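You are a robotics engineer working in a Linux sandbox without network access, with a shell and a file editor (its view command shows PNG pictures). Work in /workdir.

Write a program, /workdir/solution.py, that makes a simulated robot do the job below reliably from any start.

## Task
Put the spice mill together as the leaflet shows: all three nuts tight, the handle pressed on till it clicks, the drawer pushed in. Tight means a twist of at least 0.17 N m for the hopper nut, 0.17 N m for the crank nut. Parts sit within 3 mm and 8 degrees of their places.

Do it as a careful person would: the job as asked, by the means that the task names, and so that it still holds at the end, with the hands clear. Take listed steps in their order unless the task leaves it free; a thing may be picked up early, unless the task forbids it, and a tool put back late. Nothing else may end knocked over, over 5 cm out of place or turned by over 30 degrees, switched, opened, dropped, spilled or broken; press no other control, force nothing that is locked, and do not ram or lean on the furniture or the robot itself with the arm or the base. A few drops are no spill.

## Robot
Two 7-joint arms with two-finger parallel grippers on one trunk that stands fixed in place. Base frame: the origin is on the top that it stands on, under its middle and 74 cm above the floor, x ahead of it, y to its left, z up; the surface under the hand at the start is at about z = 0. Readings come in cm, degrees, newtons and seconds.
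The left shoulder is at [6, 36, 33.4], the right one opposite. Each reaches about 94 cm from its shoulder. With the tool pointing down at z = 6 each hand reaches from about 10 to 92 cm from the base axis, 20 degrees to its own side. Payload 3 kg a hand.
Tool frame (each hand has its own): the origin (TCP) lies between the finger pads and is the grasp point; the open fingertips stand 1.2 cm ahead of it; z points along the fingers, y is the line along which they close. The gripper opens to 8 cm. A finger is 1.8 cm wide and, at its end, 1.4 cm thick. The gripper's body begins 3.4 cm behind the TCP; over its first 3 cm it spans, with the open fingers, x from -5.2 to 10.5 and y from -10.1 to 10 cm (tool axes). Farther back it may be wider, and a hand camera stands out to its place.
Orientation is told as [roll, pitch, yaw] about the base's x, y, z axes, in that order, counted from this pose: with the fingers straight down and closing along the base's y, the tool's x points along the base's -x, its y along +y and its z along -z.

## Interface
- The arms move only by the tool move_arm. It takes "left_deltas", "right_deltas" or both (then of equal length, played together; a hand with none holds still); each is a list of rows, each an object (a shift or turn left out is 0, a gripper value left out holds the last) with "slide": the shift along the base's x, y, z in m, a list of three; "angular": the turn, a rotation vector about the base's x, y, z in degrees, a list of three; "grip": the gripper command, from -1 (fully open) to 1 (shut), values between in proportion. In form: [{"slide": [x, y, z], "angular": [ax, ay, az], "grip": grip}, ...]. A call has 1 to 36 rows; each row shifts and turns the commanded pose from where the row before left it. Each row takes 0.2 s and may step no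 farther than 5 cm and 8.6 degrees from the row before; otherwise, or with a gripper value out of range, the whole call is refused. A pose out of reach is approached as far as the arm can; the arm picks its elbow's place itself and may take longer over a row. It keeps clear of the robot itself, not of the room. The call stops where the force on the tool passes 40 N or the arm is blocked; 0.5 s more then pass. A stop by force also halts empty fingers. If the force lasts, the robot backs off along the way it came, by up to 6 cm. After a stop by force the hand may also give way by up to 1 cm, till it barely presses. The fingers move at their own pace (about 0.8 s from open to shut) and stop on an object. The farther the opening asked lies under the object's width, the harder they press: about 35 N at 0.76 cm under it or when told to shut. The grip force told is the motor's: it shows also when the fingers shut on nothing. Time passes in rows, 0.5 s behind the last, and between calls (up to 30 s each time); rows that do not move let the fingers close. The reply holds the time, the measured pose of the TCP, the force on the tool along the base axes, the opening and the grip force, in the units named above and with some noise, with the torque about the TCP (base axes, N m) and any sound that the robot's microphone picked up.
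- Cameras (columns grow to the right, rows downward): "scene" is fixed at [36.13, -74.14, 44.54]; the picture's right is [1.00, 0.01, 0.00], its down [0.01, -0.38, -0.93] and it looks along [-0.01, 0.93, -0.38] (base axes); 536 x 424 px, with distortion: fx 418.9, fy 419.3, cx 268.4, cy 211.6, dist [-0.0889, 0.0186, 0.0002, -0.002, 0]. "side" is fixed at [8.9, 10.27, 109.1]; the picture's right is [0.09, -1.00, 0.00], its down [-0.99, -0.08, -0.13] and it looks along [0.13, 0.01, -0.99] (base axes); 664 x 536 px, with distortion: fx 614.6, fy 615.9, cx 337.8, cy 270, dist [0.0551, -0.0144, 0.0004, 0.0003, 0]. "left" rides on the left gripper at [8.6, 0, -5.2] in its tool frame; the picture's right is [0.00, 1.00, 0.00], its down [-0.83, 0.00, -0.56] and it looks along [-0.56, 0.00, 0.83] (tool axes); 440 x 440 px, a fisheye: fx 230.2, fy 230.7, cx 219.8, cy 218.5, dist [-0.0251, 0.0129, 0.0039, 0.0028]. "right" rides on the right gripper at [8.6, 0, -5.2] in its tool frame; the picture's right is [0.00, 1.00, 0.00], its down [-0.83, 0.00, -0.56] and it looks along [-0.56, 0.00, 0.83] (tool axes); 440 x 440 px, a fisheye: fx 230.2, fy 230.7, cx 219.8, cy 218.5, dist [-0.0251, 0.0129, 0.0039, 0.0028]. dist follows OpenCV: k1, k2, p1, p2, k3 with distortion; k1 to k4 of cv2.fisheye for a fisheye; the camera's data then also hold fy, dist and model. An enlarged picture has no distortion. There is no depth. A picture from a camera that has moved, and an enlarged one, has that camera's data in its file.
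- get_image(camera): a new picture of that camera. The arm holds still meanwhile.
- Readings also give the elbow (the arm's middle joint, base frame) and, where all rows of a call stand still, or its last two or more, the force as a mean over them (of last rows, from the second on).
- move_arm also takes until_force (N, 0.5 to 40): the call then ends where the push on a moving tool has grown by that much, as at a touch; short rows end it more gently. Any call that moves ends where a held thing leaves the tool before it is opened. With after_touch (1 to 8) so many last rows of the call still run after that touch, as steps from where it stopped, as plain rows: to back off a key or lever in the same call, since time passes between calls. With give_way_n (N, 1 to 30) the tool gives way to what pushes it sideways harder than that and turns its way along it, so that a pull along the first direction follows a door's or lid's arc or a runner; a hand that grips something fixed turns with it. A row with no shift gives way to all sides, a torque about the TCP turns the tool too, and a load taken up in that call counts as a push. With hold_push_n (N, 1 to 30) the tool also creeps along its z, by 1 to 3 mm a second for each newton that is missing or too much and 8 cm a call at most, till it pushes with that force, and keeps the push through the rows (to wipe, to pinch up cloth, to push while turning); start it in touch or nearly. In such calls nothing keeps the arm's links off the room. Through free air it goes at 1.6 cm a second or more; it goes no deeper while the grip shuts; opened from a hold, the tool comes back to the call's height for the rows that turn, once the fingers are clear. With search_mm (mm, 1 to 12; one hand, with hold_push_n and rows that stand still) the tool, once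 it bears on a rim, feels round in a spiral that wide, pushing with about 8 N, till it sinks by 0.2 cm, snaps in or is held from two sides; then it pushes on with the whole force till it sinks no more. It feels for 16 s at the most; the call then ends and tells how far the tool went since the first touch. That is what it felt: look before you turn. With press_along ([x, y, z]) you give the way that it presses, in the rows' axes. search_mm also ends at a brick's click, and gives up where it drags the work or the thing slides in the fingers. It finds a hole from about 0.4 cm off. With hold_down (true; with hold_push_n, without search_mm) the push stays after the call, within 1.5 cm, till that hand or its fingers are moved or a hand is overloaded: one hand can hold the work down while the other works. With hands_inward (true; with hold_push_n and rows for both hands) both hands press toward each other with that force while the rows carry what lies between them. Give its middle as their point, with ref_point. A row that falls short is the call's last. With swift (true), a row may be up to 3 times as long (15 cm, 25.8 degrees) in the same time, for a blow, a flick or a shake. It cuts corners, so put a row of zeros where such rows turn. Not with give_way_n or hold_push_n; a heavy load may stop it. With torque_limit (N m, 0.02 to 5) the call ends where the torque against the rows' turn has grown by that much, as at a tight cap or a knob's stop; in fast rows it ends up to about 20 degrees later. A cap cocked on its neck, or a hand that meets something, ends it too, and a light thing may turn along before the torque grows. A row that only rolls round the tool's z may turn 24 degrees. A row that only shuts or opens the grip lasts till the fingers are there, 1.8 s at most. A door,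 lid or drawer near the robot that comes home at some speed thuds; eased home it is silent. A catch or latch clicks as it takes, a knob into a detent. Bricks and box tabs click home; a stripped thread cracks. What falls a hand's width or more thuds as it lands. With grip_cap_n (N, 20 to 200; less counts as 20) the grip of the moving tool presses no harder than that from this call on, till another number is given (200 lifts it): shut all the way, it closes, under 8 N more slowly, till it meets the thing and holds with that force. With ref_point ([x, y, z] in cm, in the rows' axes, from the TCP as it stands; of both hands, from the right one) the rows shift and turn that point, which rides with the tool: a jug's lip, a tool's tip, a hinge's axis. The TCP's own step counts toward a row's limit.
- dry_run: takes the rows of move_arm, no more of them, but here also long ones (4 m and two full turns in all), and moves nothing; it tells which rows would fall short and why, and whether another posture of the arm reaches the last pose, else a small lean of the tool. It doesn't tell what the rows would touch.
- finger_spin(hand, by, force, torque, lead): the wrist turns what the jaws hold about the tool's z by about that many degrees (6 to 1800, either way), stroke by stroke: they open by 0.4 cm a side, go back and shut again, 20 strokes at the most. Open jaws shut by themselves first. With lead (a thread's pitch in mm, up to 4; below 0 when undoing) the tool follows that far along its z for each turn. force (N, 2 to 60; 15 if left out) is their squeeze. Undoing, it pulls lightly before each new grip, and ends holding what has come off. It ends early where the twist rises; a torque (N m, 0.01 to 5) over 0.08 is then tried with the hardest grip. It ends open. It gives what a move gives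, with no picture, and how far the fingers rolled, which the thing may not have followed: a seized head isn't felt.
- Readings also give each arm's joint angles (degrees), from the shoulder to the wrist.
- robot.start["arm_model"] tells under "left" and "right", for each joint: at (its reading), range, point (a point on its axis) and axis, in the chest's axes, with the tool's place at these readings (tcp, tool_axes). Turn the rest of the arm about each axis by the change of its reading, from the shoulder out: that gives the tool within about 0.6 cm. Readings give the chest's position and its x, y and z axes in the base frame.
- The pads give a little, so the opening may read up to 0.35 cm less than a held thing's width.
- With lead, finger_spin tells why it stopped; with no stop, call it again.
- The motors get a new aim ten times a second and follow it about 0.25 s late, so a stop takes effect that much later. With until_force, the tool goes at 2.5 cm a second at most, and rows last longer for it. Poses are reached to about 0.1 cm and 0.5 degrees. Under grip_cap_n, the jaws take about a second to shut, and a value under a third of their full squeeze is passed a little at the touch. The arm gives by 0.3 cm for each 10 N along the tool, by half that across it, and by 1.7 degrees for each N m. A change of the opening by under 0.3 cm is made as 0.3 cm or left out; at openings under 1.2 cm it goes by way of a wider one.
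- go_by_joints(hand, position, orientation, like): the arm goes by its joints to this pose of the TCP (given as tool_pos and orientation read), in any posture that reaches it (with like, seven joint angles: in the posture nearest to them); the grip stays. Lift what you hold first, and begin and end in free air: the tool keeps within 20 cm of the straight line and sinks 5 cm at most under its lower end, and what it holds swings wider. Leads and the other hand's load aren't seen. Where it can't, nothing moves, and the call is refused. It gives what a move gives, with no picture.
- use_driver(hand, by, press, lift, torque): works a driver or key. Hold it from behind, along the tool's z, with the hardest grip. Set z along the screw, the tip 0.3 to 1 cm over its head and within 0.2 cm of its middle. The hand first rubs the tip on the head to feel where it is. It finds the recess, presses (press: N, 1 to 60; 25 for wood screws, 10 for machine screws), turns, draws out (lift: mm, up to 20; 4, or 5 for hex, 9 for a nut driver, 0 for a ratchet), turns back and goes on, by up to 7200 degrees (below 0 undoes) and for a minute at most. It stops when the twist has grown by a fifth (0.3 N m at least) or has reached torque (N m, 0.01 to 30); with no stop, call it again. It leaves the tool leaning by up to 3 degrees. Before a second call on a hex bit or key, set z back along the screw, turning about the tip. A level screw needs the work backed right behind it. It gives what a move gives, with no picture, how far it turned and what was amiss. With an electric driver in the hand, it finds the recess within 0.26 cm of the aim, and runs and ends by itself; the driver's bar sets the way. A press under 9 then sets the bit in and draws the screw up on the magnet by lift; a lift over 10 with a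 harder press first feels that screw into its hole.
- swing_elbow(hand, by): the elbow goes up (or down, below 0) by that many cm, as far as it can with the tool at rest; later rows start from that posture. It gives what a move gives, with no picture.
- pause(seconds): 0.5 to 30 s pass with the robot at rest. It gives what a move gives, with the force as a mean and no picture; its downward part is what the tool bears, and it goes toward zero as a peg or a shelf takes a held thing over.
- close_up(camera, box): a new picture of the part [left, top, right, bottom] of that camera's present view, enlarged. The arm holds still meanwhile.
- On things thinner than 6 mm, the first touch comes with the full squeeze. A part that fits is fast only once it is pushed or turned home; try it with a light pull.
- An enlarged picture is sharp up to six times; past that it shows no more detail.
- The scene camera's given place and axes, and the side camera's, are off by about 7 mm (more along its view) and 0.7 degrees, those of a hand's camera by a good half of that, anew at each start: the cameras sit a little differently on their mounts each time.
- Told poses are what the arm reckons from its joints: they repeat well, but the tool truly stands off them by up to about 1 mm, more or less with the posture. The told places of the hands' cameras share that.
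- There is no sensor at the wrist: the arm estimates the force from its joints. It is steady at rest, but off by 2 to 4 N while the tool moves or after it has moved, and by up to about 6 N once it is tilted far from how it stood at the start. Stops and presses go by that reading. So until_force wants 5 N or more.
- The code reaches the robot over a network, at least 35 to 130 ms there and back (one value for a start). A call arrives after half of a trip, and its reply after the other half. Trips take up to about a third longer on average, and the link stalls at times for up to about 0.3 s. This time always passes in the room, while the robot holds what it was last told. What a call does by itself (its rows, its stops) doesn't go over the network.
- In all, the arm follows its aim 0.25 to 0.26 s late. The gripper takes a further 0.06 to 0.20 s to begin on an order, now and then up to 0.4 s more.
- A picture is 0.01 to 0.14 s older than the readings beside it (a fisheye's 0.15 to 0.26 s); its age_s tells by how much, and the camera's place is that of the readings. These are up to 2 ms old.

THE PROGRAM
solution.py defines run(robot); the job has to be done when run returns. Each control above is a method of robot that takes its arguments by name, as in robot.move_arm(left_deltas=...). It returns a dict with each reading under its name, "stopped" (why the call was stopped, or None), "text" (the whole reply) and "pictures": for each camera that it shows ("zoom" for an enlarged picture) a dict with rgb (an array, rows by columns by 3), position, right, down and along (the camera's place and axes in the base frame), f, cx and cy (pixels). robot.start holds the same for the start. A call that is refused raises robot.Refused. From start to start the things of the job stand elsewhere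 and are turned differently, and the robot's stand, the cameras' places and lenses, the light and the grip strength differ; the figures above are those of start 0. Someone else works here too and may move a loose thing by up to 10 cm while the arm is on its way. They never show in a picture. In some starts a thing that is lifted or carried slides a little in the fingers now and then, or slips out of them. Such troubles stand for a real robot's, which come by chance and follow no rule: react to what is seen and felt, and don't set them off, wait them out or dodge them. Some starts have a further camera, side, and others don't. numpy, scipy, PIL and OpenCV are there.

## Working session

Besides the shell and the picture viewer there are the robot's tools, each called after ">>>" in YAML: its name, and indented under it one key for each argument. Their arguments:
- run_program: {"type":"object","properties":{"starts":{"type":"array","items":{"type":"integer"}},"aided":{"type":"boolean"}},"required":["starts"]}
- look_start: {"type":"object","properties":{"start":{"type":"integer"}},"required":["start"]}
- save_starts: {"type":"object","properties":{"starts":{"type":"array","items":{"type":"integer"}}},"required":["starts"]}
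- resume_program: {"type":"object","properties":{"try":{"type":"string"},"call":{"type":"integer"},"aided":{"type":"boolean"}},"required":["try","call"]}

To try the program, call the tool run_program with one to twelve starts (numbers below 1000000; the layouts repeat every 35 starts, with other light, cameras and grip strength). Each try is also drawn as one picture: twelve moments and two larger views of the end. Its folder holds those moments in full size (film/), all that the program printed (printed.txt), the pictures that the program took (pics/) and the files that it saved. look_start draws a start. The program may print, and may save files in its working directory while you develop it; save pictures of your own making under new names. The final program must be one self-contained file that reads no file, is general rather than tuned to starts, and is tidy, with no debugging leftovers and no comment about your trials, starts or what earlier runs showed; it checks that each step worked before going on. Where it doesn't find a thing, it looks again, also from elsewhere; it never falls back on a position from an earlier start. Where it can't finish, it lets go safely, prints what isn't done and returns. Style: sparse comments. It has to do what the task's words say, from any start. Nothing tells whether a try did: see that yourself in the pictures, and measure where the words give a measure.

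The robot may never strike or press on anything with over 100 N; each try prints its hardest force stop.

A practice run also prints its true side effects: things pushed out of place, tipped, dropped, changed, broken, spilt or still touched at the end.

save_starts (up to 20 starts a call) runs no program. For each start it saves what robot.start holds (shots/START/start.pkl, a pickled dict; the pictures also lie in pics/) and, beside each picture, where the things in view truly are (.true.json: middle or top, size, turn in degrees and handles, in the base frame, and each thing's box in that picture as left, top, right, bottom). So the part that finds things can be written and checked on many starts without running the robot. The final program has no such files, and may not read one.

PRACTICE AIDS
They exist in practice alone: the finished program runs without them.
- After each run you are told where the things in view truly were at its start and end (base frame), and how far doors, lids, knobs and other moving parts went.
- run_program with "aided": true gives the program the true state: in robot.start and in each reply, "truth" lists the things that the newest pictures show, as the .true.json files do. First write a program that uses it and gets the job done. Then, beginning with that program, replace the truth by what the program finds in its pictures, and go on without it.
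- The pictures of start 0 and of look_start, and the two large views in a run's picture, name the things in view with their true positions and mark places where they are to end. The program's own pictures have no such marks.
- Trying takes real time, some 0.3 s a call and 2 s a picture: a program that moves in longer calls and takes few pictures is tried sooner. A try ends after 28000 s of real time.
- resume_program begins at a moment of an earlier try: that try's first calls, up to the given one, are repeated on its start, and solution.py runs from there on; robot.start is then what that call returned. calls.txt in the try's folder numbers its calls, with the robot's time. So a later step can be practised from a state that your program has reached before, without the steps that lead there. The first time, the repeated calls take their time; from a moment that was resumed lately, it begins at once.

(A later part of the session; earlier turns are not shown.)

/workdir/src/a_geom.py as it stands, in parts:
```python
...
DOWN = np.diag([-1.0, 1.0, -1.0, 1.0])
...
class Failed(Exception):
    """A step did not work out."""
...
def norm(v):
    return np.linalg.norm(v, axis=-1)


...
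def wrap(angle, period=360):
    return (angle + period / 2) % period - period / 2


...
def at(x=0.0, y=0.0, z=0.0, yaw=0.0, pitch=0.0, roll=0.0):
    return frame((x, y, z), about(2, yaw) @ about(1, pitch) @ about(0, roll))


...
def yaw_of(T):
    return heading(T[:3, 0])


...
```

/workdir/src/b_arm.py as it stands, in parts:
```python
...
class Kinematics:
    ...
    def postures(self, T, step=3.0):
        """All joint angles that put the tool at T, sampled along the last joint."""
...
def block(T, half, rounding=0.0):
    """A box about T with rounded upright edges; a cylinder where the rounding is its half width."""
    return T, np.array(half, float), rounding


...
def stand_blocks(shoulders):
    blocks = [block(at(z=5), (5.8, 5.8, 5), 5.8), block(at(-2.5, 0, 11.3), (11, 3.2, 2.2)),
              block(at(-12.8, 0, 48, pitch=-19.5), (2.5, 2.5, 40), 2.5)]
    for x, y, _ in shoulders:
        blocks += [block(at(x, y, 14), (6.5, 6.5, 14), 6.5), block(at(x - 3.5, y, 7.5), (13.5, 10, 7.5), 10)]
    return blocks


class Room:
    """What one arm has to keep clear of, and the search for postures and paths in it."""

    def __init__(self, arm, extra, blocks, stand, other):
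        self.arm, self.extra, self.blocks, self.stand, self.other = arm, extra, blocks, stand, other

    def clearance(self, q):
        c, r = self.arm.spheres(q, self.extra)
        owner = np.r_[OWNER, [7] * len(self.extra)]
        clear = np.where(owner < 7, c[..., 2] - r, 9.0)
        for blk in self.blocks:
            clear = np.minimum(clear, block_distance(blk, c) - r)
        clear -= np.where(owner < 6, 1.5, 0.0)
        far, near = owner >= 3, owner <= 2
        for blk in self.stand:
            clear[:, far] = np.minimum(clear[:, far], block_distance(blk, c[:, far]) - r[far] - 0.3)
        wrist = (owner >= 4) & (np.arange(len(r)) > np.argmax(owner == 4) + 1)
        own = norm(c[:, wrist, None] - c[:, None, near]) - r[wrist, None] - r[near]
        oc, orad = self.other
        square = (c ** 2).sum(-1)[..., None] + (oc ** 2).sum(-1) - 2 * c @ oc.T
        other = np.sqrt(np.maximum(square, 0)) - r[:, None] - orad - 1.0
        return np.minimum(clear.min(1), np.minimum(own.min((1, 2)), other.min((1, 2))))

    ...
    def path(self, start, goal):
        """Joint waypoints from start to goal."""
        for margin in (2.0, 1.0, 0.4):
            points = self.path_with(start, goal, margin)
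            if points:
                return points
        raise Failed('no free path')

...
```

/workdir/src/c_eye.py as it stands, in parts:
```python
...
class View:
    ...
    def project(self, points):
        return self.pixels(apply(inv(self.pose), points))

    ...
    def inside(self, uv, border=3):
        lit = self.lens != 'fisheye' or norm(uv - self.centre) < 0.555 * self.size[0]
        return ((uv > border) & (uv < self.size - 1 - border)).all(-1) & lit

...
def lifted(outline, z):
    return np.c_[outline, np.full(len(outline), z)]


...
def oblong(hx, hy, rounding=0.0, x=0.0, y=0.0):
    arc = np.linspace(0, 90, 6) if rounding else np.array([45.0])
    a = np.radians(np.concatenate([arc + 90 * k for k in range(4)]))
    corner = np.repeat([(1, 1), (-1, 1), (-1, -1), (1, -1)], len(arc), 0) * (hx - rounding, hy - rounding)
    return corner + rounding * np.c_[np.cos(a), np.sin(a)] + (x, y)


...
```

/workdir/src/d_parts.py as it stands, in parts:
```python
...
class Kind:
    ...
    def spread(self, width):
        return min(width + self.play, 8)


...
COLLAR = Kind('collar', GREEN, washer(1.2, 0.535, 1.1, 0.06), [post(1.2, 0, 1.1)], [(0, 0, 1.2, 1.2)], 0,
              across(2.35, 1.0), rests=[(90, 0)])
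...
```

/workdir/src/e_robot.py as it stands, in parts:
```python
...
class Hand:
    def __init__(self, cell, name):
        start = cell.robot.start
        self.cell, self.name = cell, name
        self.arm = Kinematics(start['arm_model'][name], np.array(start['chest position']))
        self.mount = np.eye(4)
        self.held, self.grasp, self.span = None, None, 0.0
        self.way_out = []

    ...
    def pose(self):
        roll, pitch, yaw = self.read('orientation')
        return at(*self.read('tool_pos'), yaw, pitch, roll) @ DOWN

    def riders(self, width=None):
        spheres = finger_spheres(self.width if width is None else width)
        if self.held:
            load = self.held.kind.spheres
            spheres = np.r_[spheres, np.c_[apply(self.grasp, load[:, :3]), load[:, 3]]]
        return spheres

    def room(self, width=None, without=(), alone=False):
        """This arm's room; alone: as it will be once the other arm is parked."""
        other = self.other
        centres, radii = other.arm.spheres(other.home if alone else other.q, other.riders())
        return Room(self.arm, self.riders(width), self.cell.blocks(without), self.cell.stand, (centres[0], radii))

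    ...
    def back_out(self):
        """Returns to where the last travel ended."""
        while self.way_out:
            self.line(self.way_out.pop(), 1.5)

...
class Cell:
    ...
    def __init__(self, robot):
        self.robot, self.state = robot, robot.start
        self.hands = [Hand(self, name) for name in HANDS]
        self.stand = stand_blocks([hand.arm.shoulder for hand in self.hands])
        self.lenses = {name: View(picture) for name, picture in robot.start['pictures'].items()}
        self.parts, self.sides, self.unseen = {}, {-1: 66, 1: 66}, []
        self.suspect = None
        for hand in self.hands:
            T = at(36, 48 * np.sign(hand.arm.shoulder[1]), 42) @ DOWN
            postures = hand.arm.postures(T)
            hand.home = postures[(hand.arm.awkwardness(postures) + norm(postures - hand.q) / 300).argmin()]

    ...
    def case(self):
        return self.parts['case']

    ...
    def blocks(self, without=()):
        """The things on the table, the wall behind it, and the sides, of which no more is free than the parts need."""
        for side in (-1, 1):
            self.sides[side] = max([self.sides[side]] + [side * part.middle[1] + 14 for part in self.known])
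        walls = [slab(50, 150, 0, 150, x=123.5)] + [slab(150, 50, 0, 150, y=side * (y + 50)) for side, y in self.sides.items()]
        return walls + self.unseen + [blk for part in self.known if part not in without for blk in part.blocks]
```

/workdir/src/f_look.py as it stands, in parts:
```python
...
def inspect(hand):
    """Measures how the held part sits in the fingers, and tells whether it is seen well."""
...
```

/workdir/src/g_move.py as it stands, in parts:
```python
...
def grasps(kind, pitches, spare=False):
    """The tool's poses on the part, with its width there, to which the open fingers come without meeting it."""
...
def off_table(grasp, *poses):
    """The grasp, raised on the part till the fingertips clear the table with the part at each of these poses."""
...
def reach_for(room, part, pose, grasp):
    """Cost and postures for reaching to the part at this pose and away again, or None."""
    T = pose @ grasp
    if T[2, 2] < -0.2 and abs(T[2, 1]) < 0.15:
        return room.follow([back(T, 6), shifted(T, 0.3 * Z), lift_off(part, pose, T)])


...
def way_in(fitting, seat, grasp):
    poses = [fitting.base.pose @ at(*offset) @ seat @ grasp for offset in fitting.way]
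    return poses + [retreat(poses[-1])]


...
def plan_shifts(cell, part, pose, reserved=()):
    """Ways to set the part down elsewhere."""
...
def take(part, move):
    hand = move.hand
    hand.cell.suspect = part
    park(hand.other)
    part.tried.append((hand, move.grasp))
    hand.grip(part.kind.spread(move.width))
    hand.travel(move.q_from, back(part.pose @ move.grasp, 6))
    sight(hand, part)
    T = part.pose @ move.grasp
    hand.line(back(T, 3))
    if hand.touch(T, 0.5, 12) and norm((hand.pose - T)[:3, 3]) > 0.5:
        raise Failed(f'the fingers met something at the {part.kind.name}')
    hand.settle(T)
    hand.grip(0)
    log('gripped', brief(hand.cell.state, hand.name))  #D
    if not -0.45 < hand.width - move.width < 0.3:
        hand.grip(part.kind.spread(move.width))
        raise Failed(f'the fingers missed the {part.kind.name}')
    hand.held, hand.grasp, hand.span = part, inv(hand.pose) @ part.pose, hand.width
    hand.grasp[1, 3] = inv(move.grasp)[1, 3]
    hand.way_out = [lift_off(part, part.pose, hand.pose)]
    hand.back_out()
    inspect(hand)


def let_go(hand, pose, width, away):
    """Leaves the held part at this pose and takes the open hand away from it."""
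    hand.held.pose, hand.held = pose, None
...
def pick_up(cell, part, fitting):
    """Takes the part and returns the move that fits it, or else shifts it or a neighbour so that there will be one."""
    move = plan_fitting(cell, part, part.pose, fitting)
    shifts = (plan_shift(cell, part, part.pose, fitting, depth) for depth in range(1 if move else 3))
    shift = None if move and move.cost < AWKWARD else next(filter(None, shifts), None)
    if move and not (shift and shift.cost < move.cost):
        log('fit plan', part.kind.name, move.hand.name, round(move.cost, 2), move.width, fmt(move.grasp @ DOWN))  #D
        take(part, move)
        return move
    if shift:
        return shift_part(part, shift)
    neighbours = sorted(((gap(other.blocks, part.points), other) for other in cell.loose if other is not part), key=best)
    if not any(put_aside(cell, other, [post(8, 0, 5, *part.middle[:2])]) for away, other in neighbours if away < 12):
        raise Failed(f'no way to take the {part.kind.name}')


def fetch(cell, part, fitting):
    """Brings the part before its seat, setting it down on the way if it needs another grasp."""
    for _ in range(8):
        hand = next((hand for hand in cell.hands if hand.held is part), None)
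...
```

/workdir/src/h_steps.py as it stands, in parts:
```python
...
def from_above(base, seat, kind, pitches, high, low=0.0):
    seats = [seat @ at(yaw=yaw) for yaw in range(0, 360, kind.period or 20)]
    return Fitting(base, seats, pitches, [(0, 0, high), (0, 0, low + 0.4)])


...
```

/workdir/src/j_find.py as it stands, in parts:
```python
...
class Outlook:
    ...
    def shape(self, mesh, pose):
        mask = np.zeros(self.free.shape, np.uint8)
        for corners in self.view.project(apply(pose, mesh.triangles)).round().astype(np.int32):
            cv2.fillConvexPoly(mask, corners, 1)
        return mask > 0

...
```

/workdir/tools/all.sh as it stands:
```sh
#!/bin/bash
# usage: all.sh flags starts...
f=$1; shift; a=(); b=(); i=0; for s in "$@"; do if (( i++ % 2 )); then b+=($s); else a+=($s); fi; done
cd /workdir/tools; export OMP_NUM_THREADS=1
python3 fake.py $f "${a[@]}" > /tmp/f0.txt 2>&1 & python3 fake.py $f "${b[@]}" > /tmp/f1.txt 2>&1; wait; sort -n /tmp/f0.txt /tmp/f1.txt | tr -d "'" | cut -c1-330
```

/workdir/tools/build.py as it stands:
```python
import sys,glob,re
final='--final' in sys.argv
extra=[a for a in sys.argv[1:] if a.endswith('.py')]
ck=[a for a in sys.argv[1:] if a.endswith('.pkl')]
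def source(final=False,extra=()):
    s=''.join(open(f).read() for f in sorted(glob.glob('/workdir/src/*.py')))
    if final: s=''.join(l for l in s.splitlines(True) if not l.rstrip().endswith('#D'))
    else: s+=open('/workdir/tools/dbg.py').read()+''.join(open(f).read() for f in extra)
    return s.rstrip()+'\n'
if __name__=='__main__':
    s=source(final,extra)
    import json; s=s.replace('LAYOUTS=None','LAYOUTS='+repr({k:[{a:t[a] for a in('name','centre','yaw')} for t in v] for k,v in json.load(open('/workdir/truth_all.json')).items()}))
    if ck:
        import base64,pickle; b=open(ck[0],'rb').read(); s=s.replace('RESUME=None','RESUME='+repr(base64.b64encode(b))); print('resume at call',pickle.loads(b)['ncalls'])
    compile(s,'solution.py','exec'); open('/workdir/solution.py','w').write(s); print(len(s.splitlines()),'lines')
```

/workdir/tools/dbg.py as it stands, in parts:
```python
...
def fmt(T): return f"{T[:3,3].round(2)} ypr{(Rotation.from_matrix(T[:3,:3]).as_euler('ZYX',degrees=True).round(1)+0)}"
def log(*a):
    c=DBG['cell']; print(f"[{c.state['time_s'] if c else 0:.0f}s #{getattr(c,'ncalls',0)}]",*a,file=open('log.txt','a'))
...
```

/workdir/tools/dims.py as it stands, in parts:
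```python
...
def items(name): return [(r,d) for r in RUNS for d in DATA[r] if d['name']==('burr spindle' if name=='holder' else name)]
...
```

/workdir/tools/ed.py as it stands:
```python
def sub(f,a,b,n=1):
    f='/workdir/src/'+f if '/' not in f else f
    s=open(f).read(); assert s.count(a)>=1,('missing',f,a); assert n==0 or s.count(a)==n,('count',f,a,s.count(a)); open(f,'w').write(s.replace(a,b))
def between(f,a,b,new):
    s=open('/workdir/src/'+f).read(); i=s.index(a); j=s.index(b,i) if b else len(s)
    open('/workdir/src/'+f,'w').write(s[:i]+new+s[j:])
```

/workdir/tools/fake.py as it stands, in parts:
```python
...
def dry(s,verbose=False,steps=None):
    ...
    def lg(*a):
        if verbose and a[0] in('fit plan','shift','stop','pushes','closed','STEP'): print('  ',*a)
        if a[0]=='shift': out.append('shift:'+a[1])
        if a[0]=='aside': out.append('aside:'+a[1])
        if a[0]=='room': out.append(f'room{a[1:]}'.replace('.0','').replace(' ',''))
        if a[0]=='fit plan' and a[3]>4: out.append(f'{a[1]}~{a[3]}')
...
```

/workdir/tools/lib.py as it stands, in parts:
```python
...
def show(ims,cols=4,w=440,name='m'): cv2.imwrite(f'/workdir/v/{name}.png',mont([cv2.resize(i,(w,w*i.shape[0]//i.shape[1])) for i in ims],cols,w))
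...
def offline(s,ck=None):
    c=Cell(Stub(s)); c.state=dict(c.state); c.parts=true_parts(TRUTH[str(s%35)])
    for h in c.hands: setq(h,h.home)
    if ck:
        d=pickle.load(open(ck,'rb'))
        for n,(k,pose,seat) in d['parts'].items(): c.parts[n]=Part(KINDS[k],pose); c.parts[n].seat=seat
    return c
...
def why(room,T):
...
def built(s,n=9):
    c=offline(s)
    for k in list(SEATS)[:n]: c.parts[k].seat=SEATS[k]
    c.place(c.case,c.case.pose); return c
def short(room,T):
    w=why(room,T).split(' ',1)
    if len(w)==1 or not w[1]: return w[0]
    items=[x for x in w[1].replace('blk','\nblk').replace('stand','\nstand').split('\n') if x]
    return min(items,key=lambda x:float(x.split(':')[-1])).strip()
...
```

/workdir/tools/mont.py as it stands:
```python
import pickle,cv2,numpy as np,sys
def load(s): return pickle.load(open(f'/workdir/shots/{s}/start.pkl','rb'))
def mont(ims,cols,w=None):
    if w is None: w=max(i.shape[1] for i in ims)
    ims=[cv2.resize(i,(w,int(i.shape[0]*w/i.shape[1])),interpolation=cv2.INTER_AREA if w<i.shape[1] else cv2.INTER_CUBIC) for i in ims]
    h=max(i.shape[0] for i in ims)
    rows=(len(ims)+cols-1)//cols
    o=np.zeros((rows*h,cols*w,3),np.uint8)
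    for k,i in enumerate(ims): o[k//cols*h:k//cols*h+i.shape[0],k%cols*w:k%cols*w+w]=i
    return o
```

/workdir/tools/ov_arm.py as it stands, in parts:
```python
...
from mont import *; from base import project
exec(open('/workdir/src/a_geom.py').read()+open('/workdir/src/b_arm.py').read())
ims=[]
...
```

```bash
cd /workdir/tools && cat > t_r.py <<'EOF'
from lib import *
c=built(0,5)
p=c.parts['collar']; print(fmt(p.pose), fmt(c.case.pose), fmt(c.parts['leaflet'].pose))
f=from_above(c.case, at(z=13.1), COLLAR, (0, 20), 5.5)
print(len(grasps(COLLAR,(0,20))))
for h in c.hands:
    room=h.room(COLLAR.spread(2.35),(p,),alone=True)
    for g,w in grasps(COLLAR,(0,20))[:36:3]:
        g=off_table(g,p.pose)
        print(h.name, short(room,p.pose@g), '|', bool(reach_for(room,p,p.pose,g)), '|', short(room,way_in(f,f.seats[0],g)[0]), short(room,way_in(f,f.seats[0],g)[1]))
EOF
OMP_NUM_THREADS=1 python3 t_r.py
```

```text
[47.8 11.7  0. ] ypr[-104.    0.    0.] [34.4 10.7  0. ] ypr[-88.   0.   0.] [53.02 -1.37  0.  ] ypr[-86.   0.   0.]
36
left blk[21.5 15.8  1.4]:link6#38:-2.7 | False | ok3.2 ok0.5
left blk[21.5 15.8  1.4]:link6#38:-3.1 | False | ok3.3 ok0.6
left blk[21.5 15.8  1.4]:link6#38:-1.2 | False | ok3.2 ok0.5
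left blk[21.5 15.8  1.4]:link6#27:-0.8 | False | ok3.3 ok0.6
left blk[8.7 5.5 4.3]:link6#41:-3.0 | False | ok3.2 ok0.5
left blk[21.5 15.8  1.4]:link6#28:-1.1 | False | ok3.3 ok0.6
left blk[21.5 15.8  1.4]:link6#28:-2.7 | False | ok3.2 ok0.5
left blk[21.5 15.8  1.4]:link6#28:-3.0 | False | ok3.3 ok0.6
left blk[21.5 15.8  1.4]:link6#28:-1.2 | False | ok3.2 ok0.5
left blk[8.7 5.5 4.3]:link6#27:-1.2 | False | ok3.3 ok0.6
left blk[21.5 15.8  1.4]:link6#41:-2.8 | False | ok3.2 ok0.5
left blk[8.7 5.5 4.3]:link6#22:-1.8 | False | ok3.3 ok0.6
right blk[21.5 15.8  1.4]:link6#38:-2.7 | False | ok3.2 ok0.5
right blk[21.5 15.8  1.4]:link6#38:-3.1 | False | ok3.3 ok0.6
right blk[21.5 15.8  1.4]:link6#38:-1.2 | False | ok3.2 ok0.5
right blk[21.5 15.8  1.4]:link6#27:-0.8 | False | ok3.3 ok0.6
right blk[8.7 5.5 4.3]:link6#41:-3.0 | False | ok3.2 ok0.5
right blk[21.5 15.8  1.4]:link6#28:-1.1 | False | ok3.3 ok0.6
right blk[21.5 15.8  1.4]:link6#28:-2.7 | False | ok3.2 ok0.5
right blk[21.5 15.8  1.4]:link6#28:-3.0 | False | ok3.3 ok0.6
right blk[21.5 15.8  1.4]:link6#28:-1.2 | False | ok3.2 ok0.5
right blk[8.7 5.5 4.3]:link6#27:-1.2 | False | ok3.3 ok0.6
right blk[21.5 15.8  1.4]:link6#41:-2.8 | False | ok3.2 ok0.5
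right blk[8.7 5.5 4.3]:link6#22:-1.8 | False | ok3.3 ok0.6
```

```bash
cd /workdir/tools && cat > t_r.py <<'EOF'
from lib import *
c=built(0,5)
p=c.parts['collar']
for n,q in c.parts.items(): print(n,fmt(q.pose))
h=c.hands[0]
room=h.room(COLLAR.spread(2.35),(p,),alone=True)
for yaw in range(0,360,20):
  row=[]
  for pitch in (-40,-20,0,10,20,30,40,50,60):
    g=off_table(at(0,0,1,yaw)@at(pitch=pitch)@DOWN@at(z=-.35),p.pose)
    T=p.pose@g
    qs=room.arm.postures(T,6.)
    row.append(f'{room.clearance(qs).max():5.1f}' if len(qs) else ' noIK')
  print(round(wrap(yaw+yaw_of(p.pose))),*row)
print(list(itertools.islice(plan_shifts(c,p,p.pose),3)))
EOF
OMP_NUM_THREADS=1 python3 t_r.py
```

```text
burr ring [34.4  10.7   6.95] ypr[-88.   0.   0.]
spindle [34.4  10.7   5.47] ypr[-88.   0.   0.]
handle [ 25.69 -19.24   1.4 ] ypr[-25.  86. 180.]
crank nut [  8.8 -17.2   0. ] ypr[-4.  0.  0.]
hopper nut [34.65  3.5   9.1 ] ypr[-88.   0.   0.]
hopper nut 2 [34.15 17.9   9.1 ] ypr[-88.   0.   0.]
crank [ 46.99 -17.06   0.  ] ypr[-106.    0.    0.]
drawer [37.25 -8.66  0.  ] ypr[-89.   0.   0.]
hopper [34.4 10.7  8.6] ypr[-88.   0.   0.]
leaflet [53.02 -1.37  0.  ] ypr[-86.   0.   0.]
case [34.4 10.7  0. ] ypr[-88.   0.   0.]
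collar [47.8 11.7  0. ] ypr[-104.    0.    0.]
holder [41.6 27.1  0. ] ypr[-83.   0.   0.]
-104  -3.7  -3.3  -2.7  -2.7  -3.0  -3.3  -4.0  -4.3  -4.5
-84  -3.4  -3.0  -3.0  -3.0  -3.1  -3.3  -3.6  -3.4  -3.9
-64  -4.1  -2.8  -2.5  -2.8  -3.2  -3.6  -3.9  -4.7  -4.9
-44  noIK  -2.5  -1.2  -1.7  -2.3  -3.0  -4.1  -4.9  -6.1
-24  noIK  -3.9  -2.3  -1.0  -0.8  -2.1  -3.8  -6.3  -5.8
-4  -4.1  -4.9  -3.0  -1.4  -0.7  -2.1  -5.3  -5.9  -5.9
16  -3.8  -4.6  -3.0  -1.4  -0.6  -2.0  -5.1  -5.8  -5.1
36  -4.1  -3.1  -1.7  -0.5  -1.1  -2.3  -3.6  -5.1  -6.1
56  -4.1  -2.6  -1.5  -2.0  -2.6  -3.2  -4.1  -4.9  -4.3
76  -4.0  -3.0  -2.7  -2.9  -3.3  -3.7  -3.7  -4.5  -4.2
96  -3.6  -3.1  -3.0  -3.0  -3.0  -3.2  -3.4  -3.7  -3.5
116  -3.9  -3.2  -2.5  -2.4  -2.8  -3.3  -4.1  -4.8  -5.2
136  -4.1  -3.0  -1.2  -1.5  -2.5  -3.3  noIK  noIK  noIK
156  -3.8  -1.8  -2.1  -0.3  -1.2  -2.5  noIK  noIK  noIK
176  -5.3  -1.6  -2.9  -1.0  -0.5  -2.1  -4.1  noIK  noIK
-164  -5.1  -1.6  -2.8  -0.9  -0.4  -2.0  -3.8  -5.1  -5.1
-144  -3.6  -2.1  -1.8  -0.6  -1.8  -3.1  -4.1  -5.0  -5.7
-124  -4.1  -2.6  -1.5  -1.9  -2.6  -3.3  -4.1  -5.1  -5.7
[]
```

View /workdir/start0/pics/000_scene.png

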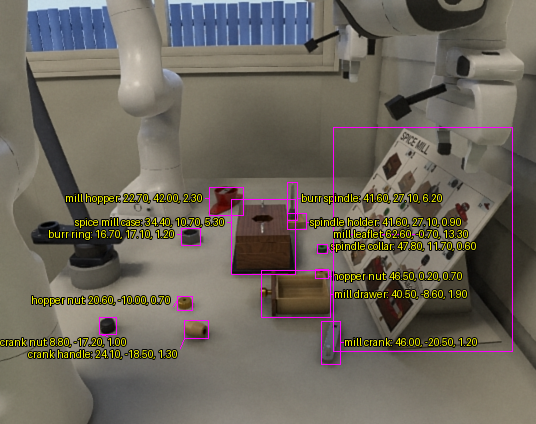

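```bash
cd /workdir && time tools/all.sh -x $(seq 0 34)
```

```text
Still running in the background as job /tmp/bash_jobs.1000/48650a912b77 (pid 6130).
```

```bash
cat /tmp/bash_jobs.1000/48650a912b77/stdout /tmp/bash_jobs.1000/48650a912b77/stderr
```

```text
0 FAIL collar on the spindle: no way to take the collar [shift:burr ring]  20s 1339deg
1 ok ["room([[23,8],[31,-0]],[drawer])", shift:drawer, room([[23,8],[31,-0]],[]), shift:crank, shift:handle]  36s 3761deg
2 ok ["room([[39,19],[27,19],[27,17]],[hoppernut])", shift:hopper nut, room([[39,19],[27,19],[27,17]],[]), slow:case:25, shift:hopper, shift:hopper nut, shift:crank, shift:crank nut, shift:drawer]  64s 4201deg
3 ok ["room([[19,3],[27,5]],[handle,hoppernut])", shift:handle, "room([[19,3],[27,5]],[hoppernut])", shift:hopper nut, room([[19,3],[27,5]],[]), shift:hopper, shift:crank]  51s 3834deg
4 FAIL first hopper nut tight: no way to take the hopper nut [shift:crank]  26s 428deg
5 ok [shift:hopper nut, shift:handle]  24s 3516deg
6 ok [shift:hopper nut, shift:hopper nut, shift:crank]  27s 3741deg
7 ok [shift:burr ring, shift:hopper nut, shift:handle, shift:drawer]  39s 3516deg
8 ok [shift:hopper nut, shift:crank, shift:handle]  32s 3089deg
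9 ok [shift:hopper nut, shift:handle]  28s 3216deg
10 ok [shift:crank, shift:crank nut, shift:handle]  32s 3626deg
11 ok ["room([[27,-1],[31,-7]],[drawer])", shift:drawer, room([[27,-1],[31,-7]],[]), slow:case:31, shift:crank, shift:handle, shift:drawer]  63s 3849deg
12 ok ["room([[40,-2],[32,-0]],[hoppernut])", shift:hopper nut, room([[40,-2],[32,-0]],[]), shift:hopper nut, shift:handle]  44s 3330deg
13 ok [shift:hopper nut]  21s 3340deg
14 ok [shift:hopper nut, shift:crank, shift:handle]  28s 3786deg
15 ok ["room([[42,4],[28,4]],[crank])", shift:crank, room([[42,4],[28,4]],[]), slow:case:34]  49s 2913deg
16 FAIL crank nut tight: no way to take the crank nut ["room([[21,-10],[27,-18]],[hoppernut])", shift:hopper nut, room([[21,-10],[27,-18]],[]), shift:hopper nut, shift:crank]  39s 1842deg
17 ok [room([[39,8],[33,6]],[])]  25s 2922deg
18 ok [shift:crank nut]  25s 3414deg
19 ok [shift:handle]  24s 3001deg
20 ok [shift:crank, shift:handle]  27s 3126deg
21 ok [shift:crank, shift:handle]  28s 3450deg
22 ok [shift:handle]  21s 3279deg
23 ok [shift:hopper, shift:hopper nut, shift:crank nut, shift:handle]  43s 3491deg
24 ok ["room([[38,7],[28,7]],[burrring,drawer,hopper])", shift:burr ring, "room([[38,7],[28,7]],[drawer,hopper])", shift:drawer, "room([[38,7],[28,7]],[hopper])", shift:hopper, room([[38,7],[28,7]],[]), slow:case:41, shift:handle]  61s 3482deg
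25 ok ["room([[39,10],[27,6]],[cranknut,hoppernut])", shift:crank nut, "room([[39,10],[27,6]],[hoppernut])", shift:hopper nut, room([[39,10],[27,6]],[]), slow:case:43]  55s 3419deg
26 ok [shift:burr ring, shift:hopper, shift:hopper nut, shift:collar]  37s 3595deg
27 ok [shift:burr ring, shift:crank, shift:handle]  25s 3470deg
28 ok ["room([[38,-0],[36,-0]],[hoppernut])", shift:hopper nut, room([[38,-0],[36,-0]],[]), shift:burr ring, shift:hopper nut]  39s 3698deg
29 ok ["room([[17,18],[33,6]],[hoppernut,drawer])", shift:hopper nut, "room([[17,18],[33,6]],[drawer])", shift:drawer, room([[17,18],[33,6]],[]), slow:case:28, shift:crank nut]  48s 3748deg
30 ok ["room([[19,15],[27,9]],[hoppernut,drawer])", shift:hopper nut, "room([[19,15],[27,9]],[drawer])", shift:drawer, room([[19,15],[27,9]],[]), slow:case:30, shift:crank]  49s 3566deg
31 ok [shift:hopper nut, shift:crank, shift:handle, shift:drawer]  37s 3567deg
32 ok [shift:drawer]  21s 3424deg
33 ok [shift:handle]  22s 3384deg
34 ok ["room([[40,1],[38,-9]],[hoppernut])", shift:hopper nut, room([[40,1],[38,-9]],[]), slow:case:35, shift:crank nut, shift:drawer]  65s 2945deg

real	10m58.606s
user	21m3.647s
sys	0m2.510s
```

```bash
cd /workdir/tools && cat > t_r.py <<'EOF'
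from lib import *
for s,n,name in ((4,3,'hopper nut'),(16,7,'crank nut')):
  c=built(s,n)
  p=c.parts[name]
  print(s,[(n,q.pose[:2,3].round(1).tolist(),round(yaw_of(q.pose))) for n,q in c.parts.items() if q.seat is None])
  h=c.hands[0 if p.pose[1,3]>0 else 1]
  for h in c.hands:
    room=h.room(p.kind.spread(2.4),(p,),alone=True); out=[]
    for yaw in range(0,360,10):
      for pitch in range(-60,80,10):
        g=off_table(at(0,0,1,yaw)@at(pitch=pitch)@DOWN@at(z=-.35),p.pose)
        T=p.pose@g
        qs=room.arm.postures(T,6.)
        if len(qs): out.append((room.clearance(qs).max(),round(wrap(yaw+yaw_of(p.pose))),pitch,T))
    for o in sorted(out,key=best)[::-1][:5]: print(h.name,round(o[0],1),o[1:3],why(room,o[3]))
EOF
OMP_NUM_THREADS=1 python3 t_r.py; cd ..; python3 - <<'EOF'
import cv2
a=[cv2.imread(f'/workdir/shots/{s}/pics/000_scene.png') for s in (4,16)]
import numpy as np
h=max(i.shape[0] for i in a); cv2.imwrite('/workdir/v/m.png',np.hstack([cv2.resize(i,(i.shape[1]*h//i.shape[0],h)) for i in a]))
EOF
```

```text
4 [('handle', [33.1, -14.7], -95), ('crank nut', [34.5, -30.5], 136), ('hopper nut', [47.7, -5.4], -115), ('hopper nut 2', [17.9, -13.7], -33), ('crank', [44.8, -17.9], -109), ('drawer', [12.7, 0.4], -110), ('leaflet', [52.0, -13.0], -93), ('case', [36.2, 0.4], -88), ('collar', [47.1, 30.4], 138), ('holder', [47.8, 12.7], -89)]
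left -0.0 (-25, 20) -0.0 blk[21.5 15.8  1.4]:link6#39:-0.0 blk[8.7 5.5 4.3]:link6#41:-0.0
left -0.1 (15, 20) -0.1 blk[21.5 15.8  1.4]:link6#39:-0.1 blk[8.7 5.5 4.3]:link6#41:-0.0
left -0.3 (-15, 20) -0.3 blk[21.5 15.8  1.4]:link6#39:-0.3 blk[8.7 5.5 4.3]:link6#41:-0.0
left -0.3 (5, 20) -0.3 blk[21.5 15.8  1.4]:link6#39:-0.3 blk[8.7 5.5 4.3]:link6#41:-0.0
left -0.4 (-5, 20) -0.4 blk[21.5 15.8  1.4]:link6#39:-0.4 blk[8.7 5.5 4.3]:link6#41:-0.0
right -0.0 (-25, 20) -0.0 blk[21.5 15.8  1.4]:link6#39:-0.0 blk[8.7 5.5 4.3]:link6#41:-0.0
right -0.1 (15, 20) -0.1 blk[21.5 15.8  1.4]:link6#39:-0.1 blk[8.7 5.5 4.3]:link6#41:-0.0
right -0.3 (-15, 20) -0.3 blk[21.5 15.8  1.4]:link6#39:-0.3 blk[8.7 5.5 4.3]:link6#41:-0.0
right -0.3 (5, 20) -0.3 blk[21.5 15.8  1.4]:link6#39:-0.3 blk[8.7 5.5 4.3]:link6#41:-0.0
right -0.4 (-5, 20) -0.4 blk[21.5 15.8  1.4]:link6#39:-0.4 blk[8.7 5.5 4.3]:link6#41:-0.0
16 [('handle', [29.5, -52.5], 61), ('crank nut', [16.8, -36.1], -15), ('drawer', [41.9, -43.8], 51), ('leaflet', [54.0, -7.8], -92), ('case', [21.3, -10.1], 91), ('holder', [43.3, -4.8], -66)]
left -0.6 (5, 60) -0.6 stand[13.5 10.   7.5]:link7:-0.6
left -1.0 (15, 60) -1.0 blk[8.7 5.5 4.3]:link4#16:-0.5 stand[13.5 10.   7.5]:link7:-1.0
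left -1.1 (175, -30) -1.1 stand[13.5 10.   7.5]:link6:-1.1
left -1.1 (-175, -30) -1.1 stand[13.5 10.   7.5]:link6:-1.1
left -1.1 (165, -30) -1.1 stand[13.5 10.   7.5]:link6:-1.1
right -0.5 (-5, 60) -0.5 stand[13.5 10.   7.5]:link7:-0.5
right -0.6 (5, 60) -0.6 stand[13.5 10.   7.5]:link7:-0.6
right -1.0 (-15, 60) -1.0 stand[13.5 10.   7.5]:link7:-1.0
right -1.0 (15, 60) -1.0 stand[13.5 10.   7.5]:link7:-1.0
right -1.1 (175, -30) -1.1 stand[13.5 10.   7.5]:link6:-1.1
```

View /workdir/v/m.png

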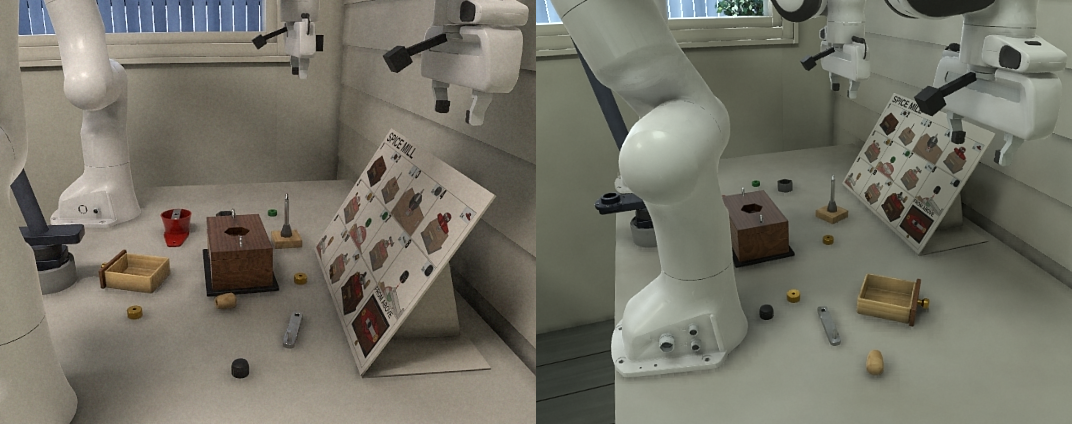

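```bash
cd /workdir/tools && cat > t_r.py <<'EOF'
from lib import *
ims=[]
for s,cam in ((16,'scene'),(16,'side'),(0,'side'),(4,'scene'),(3,'side'),(7,'side')):
  c=offline(s)
  if cam not in c.lenses: continue
  v=c.lenses[cam]
  for h in c.hands:
    x,y,_=h.arm.shoulder
    uv=v.project(np.array([[x,y,3.]]))[0]
    if not v.inside(uv): continue
    k=4; im=cv2.resize(v.rgb[:,:,::-1],None,fx=k,fy=k,interpolation=cv2.INTER_CUBIC)
    for z,col in ((0,(0,255,0)),):
      for P,col in ((lifted(oblong(13.5,10,9.99,x-3.5,y),z),(0,255,0)),(lifted(oblong(11.5,9.5,7.5,x-4,y),z),(255,0,255))):
        cv2.polylines(im,[((v.project(P)+.5)*k).astype(np.int32)],True,col,1)
    u=(uv*k).astype(int); r=int(22*v.focal[0]/norm(v.pose[:3,3]-(x,y,0))*k)
    im=cv2.copyMakeBorder(im,r,r,r,r,0)[u[1]:u[1]+2*r,u[0]:u[0]+2*r]
    ims.append(im)
show(ims[:8],4,400)
EOF
OMP_NUM_THREADS=1 python3 t_r.py
```

```text
(no output)
```

View /workdir/v/m.png

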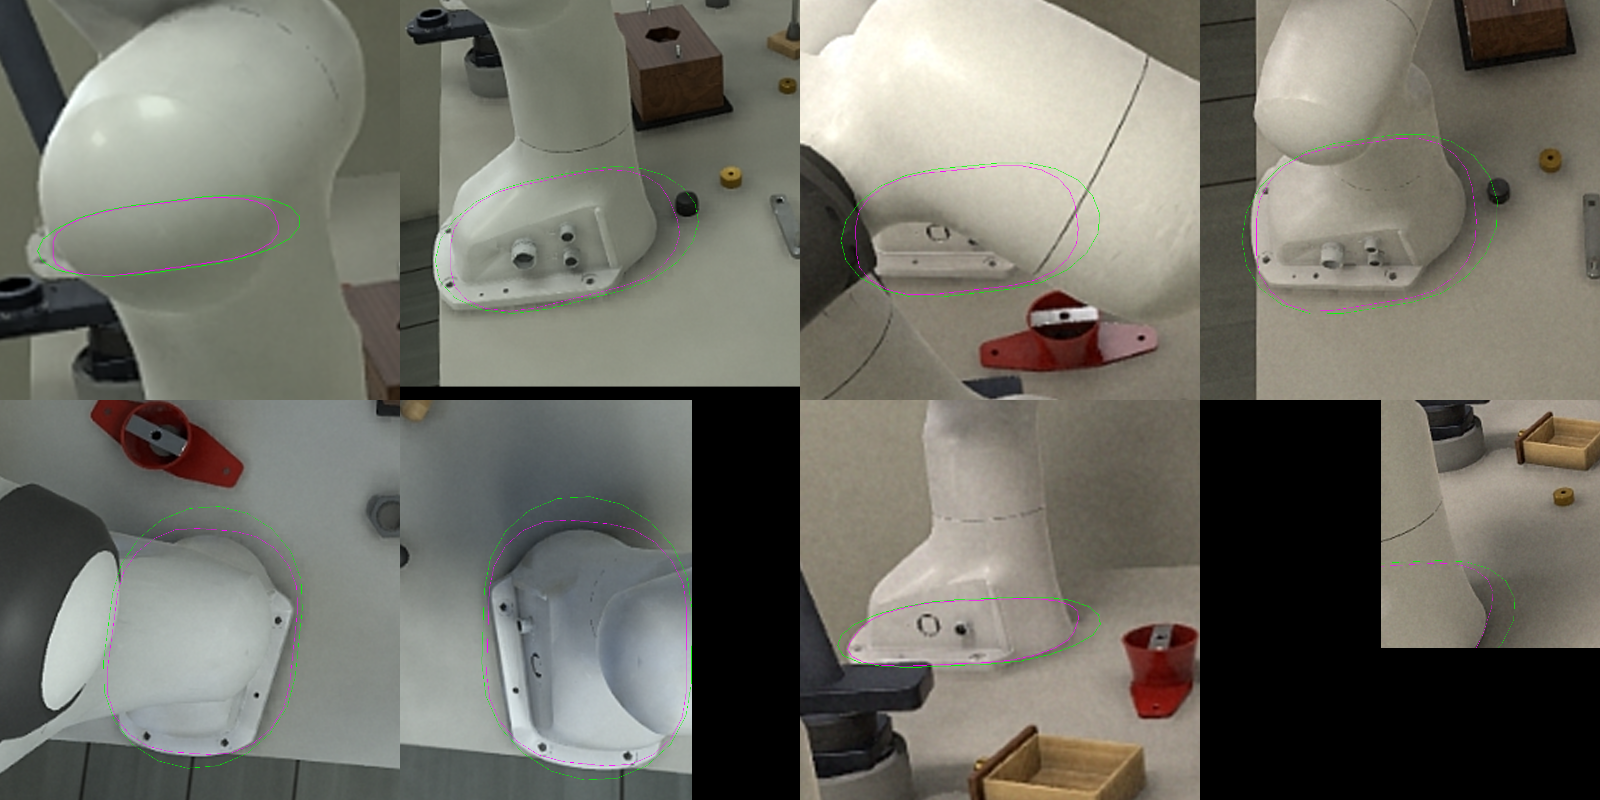

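```bash
cd /workdir/tools && cat > /tmp/e.py <<'EOF'
import sys; sys.path.insert(0,'/workdir/tools')
from ed import *
sub('b_arm.py',"block(at(x - 3.5, y, 7.5), (13.5, 10, 7.5), 10)","block(at(x - 4, y, 7.5), (11.9, 9.8, 7.5), 8)")
sub('b_arm.py',"""    def __init__(self, arm, extra, blocks, stand, other):
        self.arm, self.extra, self.blocks, self.stand, self.other = arm, extra, blocks, stand, other
""","""    def __init__(self, arm, extra, blocks, stand, other, squeeze):
        self.arm, self.extra, self.blocks, self.stand, self.other = arm, extra, blocks, stand, other
        self.squeeze = squeeze
""")
sub('b_arm.py',"        clear -= np.where(owner < 6, 1.5, 0.0)\n","        clear += self.squeeze * (owner == 6) - 1.5 * (owner < 6)\n")
sub('e_robot.py',"""        return Room(self.arm, self.riders(width), self.cell.blocks(without), self.cell.stand, (centres[0], radii))""",
"""        cell = self.cell
        return Room(self.arm, self.riders(width), cell.blocks(without), cell.stand, (centres[0], radii), cell.squeeze)""")
sub('e_robot.py',"        self.suspect = None\n","        self.suspect, self.squeeze = None, 0.0\n")
sub('g_move.py',"""    hand.back_out()
    inspect(hand)


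def let_go""","""    hand.back_out()
    hand.cell.squeeze = 0.0
    inspect(hand)


def let_go""")
sub('g_move.py',"""for away, other in neighbours if away < 12):
        raise Failed(f'no way to take the {part.kind.name}')
""","""for away, other in neighbours if away < 12):
        # In a narrow gap, the margin round the gripper's body is given up bit by bit.
        if cell.squeeze > 1:
            raise Failed(f'no way to take the {part.kind.name}')
        cell.squeeze += 0.4
        log('squeeze', cell.squeeze)  #D
""")
EOF
python3 /tmp/e.py && sed -i "s/        if a\[0\]=='aside'/        if a[0]=='squeeze': out.append('squeeze')\n        if a[0]=='aside'/" fake.py && cd .. && tools/all.sh -x 0 4 16 2
```

```text
0 ok [shift:burr ring, squeeze, shift:collar]  40s 3248deg
2 ok ["room([[39,19],[27,19],[27,17]],[hoppernut])", shift:hopper nut, room([[39,19],[27,19],[27,17]],[]), slow:case:29, shift:hopper, shift:hopper nut, shift:crank, shift:crank nut, shift:drawer]  73s 3949deg
4 ok [shift:crank, squeeze, shift:hopper nut, slow:hopper nut:36, shift:handle]  53s 3271deg
16 ok ["room([[21,-10],[27,-18]],[hoppernut])", shift:hopper nut, room([[21,-10],[27,-18]],[]), shift:hopper nut, shift:crank, shift:crank nut, shift:handle]  55s 3535deg
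```

```bash
cd /workdir && python3 tools/build.py
```

```text
2319 lines
```

>>> run_program:
  starts: [0]
  aided: true

```text
start 0: the program ran to its end; ended at 1149 s after 1063 calls; force stops 0; side effects: none; picture: runs/037_start0/film.png
truly, at the start (base frame, cm): spice mill case middle [34.4, 10.7, 5.3], turned -88.0 degrees; burr spindle middle [41.6, 27.1, 6.2], turned -83.0 degrees; burr ring middle [16.7, 17.1, 1.2], turned -110.0 degrees; mill hopper middle [22.7, 42.0, 2.3], turned 69.0 degrees; spindle collar middle [47.8, 11.7, 0.6], turned -104.0 degrees; mill crank middle [46.0, -20.5, 1.2], turned -106.0 degrees; mill drawer middle [40.5, -8.6, 1.9], turned -89.0 degrees; hopper nut middle [20.6, -10.0, 0.7], turned -23.0 degrees; hopper nut middle [46.5, 0.2, 0.7], turned -53.0 degrees; crank nut middle [8.8, -17.2, 1.0], turned -4.0 degrees; crank handle middle [24.1, -18.5, 1.3], turned 155.0 degrees; mill leaflet middle [62.6, -0.7, 13.3], turned -86.0 degrees; spindle holder middle [41.6, 27.1, 0.9], turned -83.0 degrees
truly, at the end (base frame, cm): spice mill case middle [34.2, 10.6, 5.3], turned -88.0 degrees; burr spindle middle [34.2, 10.6, 10.8], turned -92.0 degrees; burr ring middle [34.2, 10.6, 8.2], turned -89.0 degrees; mill hopper middle [34.2, 10.6, 10.9], turned 92.0 degrees; spindle collar middle [34.2, 10.6, 13.7], turned -131.0 degrees; mill crank middle [34.0, 6.8, 14.9], turned -92.0 degrees; mill drawer middle [40.5, -8.6, 1.9], turned -89.0 degrees; hopper nut middle [34.4, 3.4, 9.7], turned 4.0 degrees; hopper nut middle [34.0, 17.8, 9.7], turned -104.0 degrees; crank nut middle [2.1, -20.5, 1.0], turned -2.0 degrees; crank handle middle [24.1, -18.5, 1.3], turned 155.0 degrees
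trying again: the crank nut is not where it was
trying again: not found: case
trying again: not found: case
trying again: not found: case
trying again: not found: case
trying again: not found: case
trying again: not found: case
stopping: too many tries
not done: crank nut tight, crank along the case, handle pressed on, crank still along the case, drawer pushed in
```

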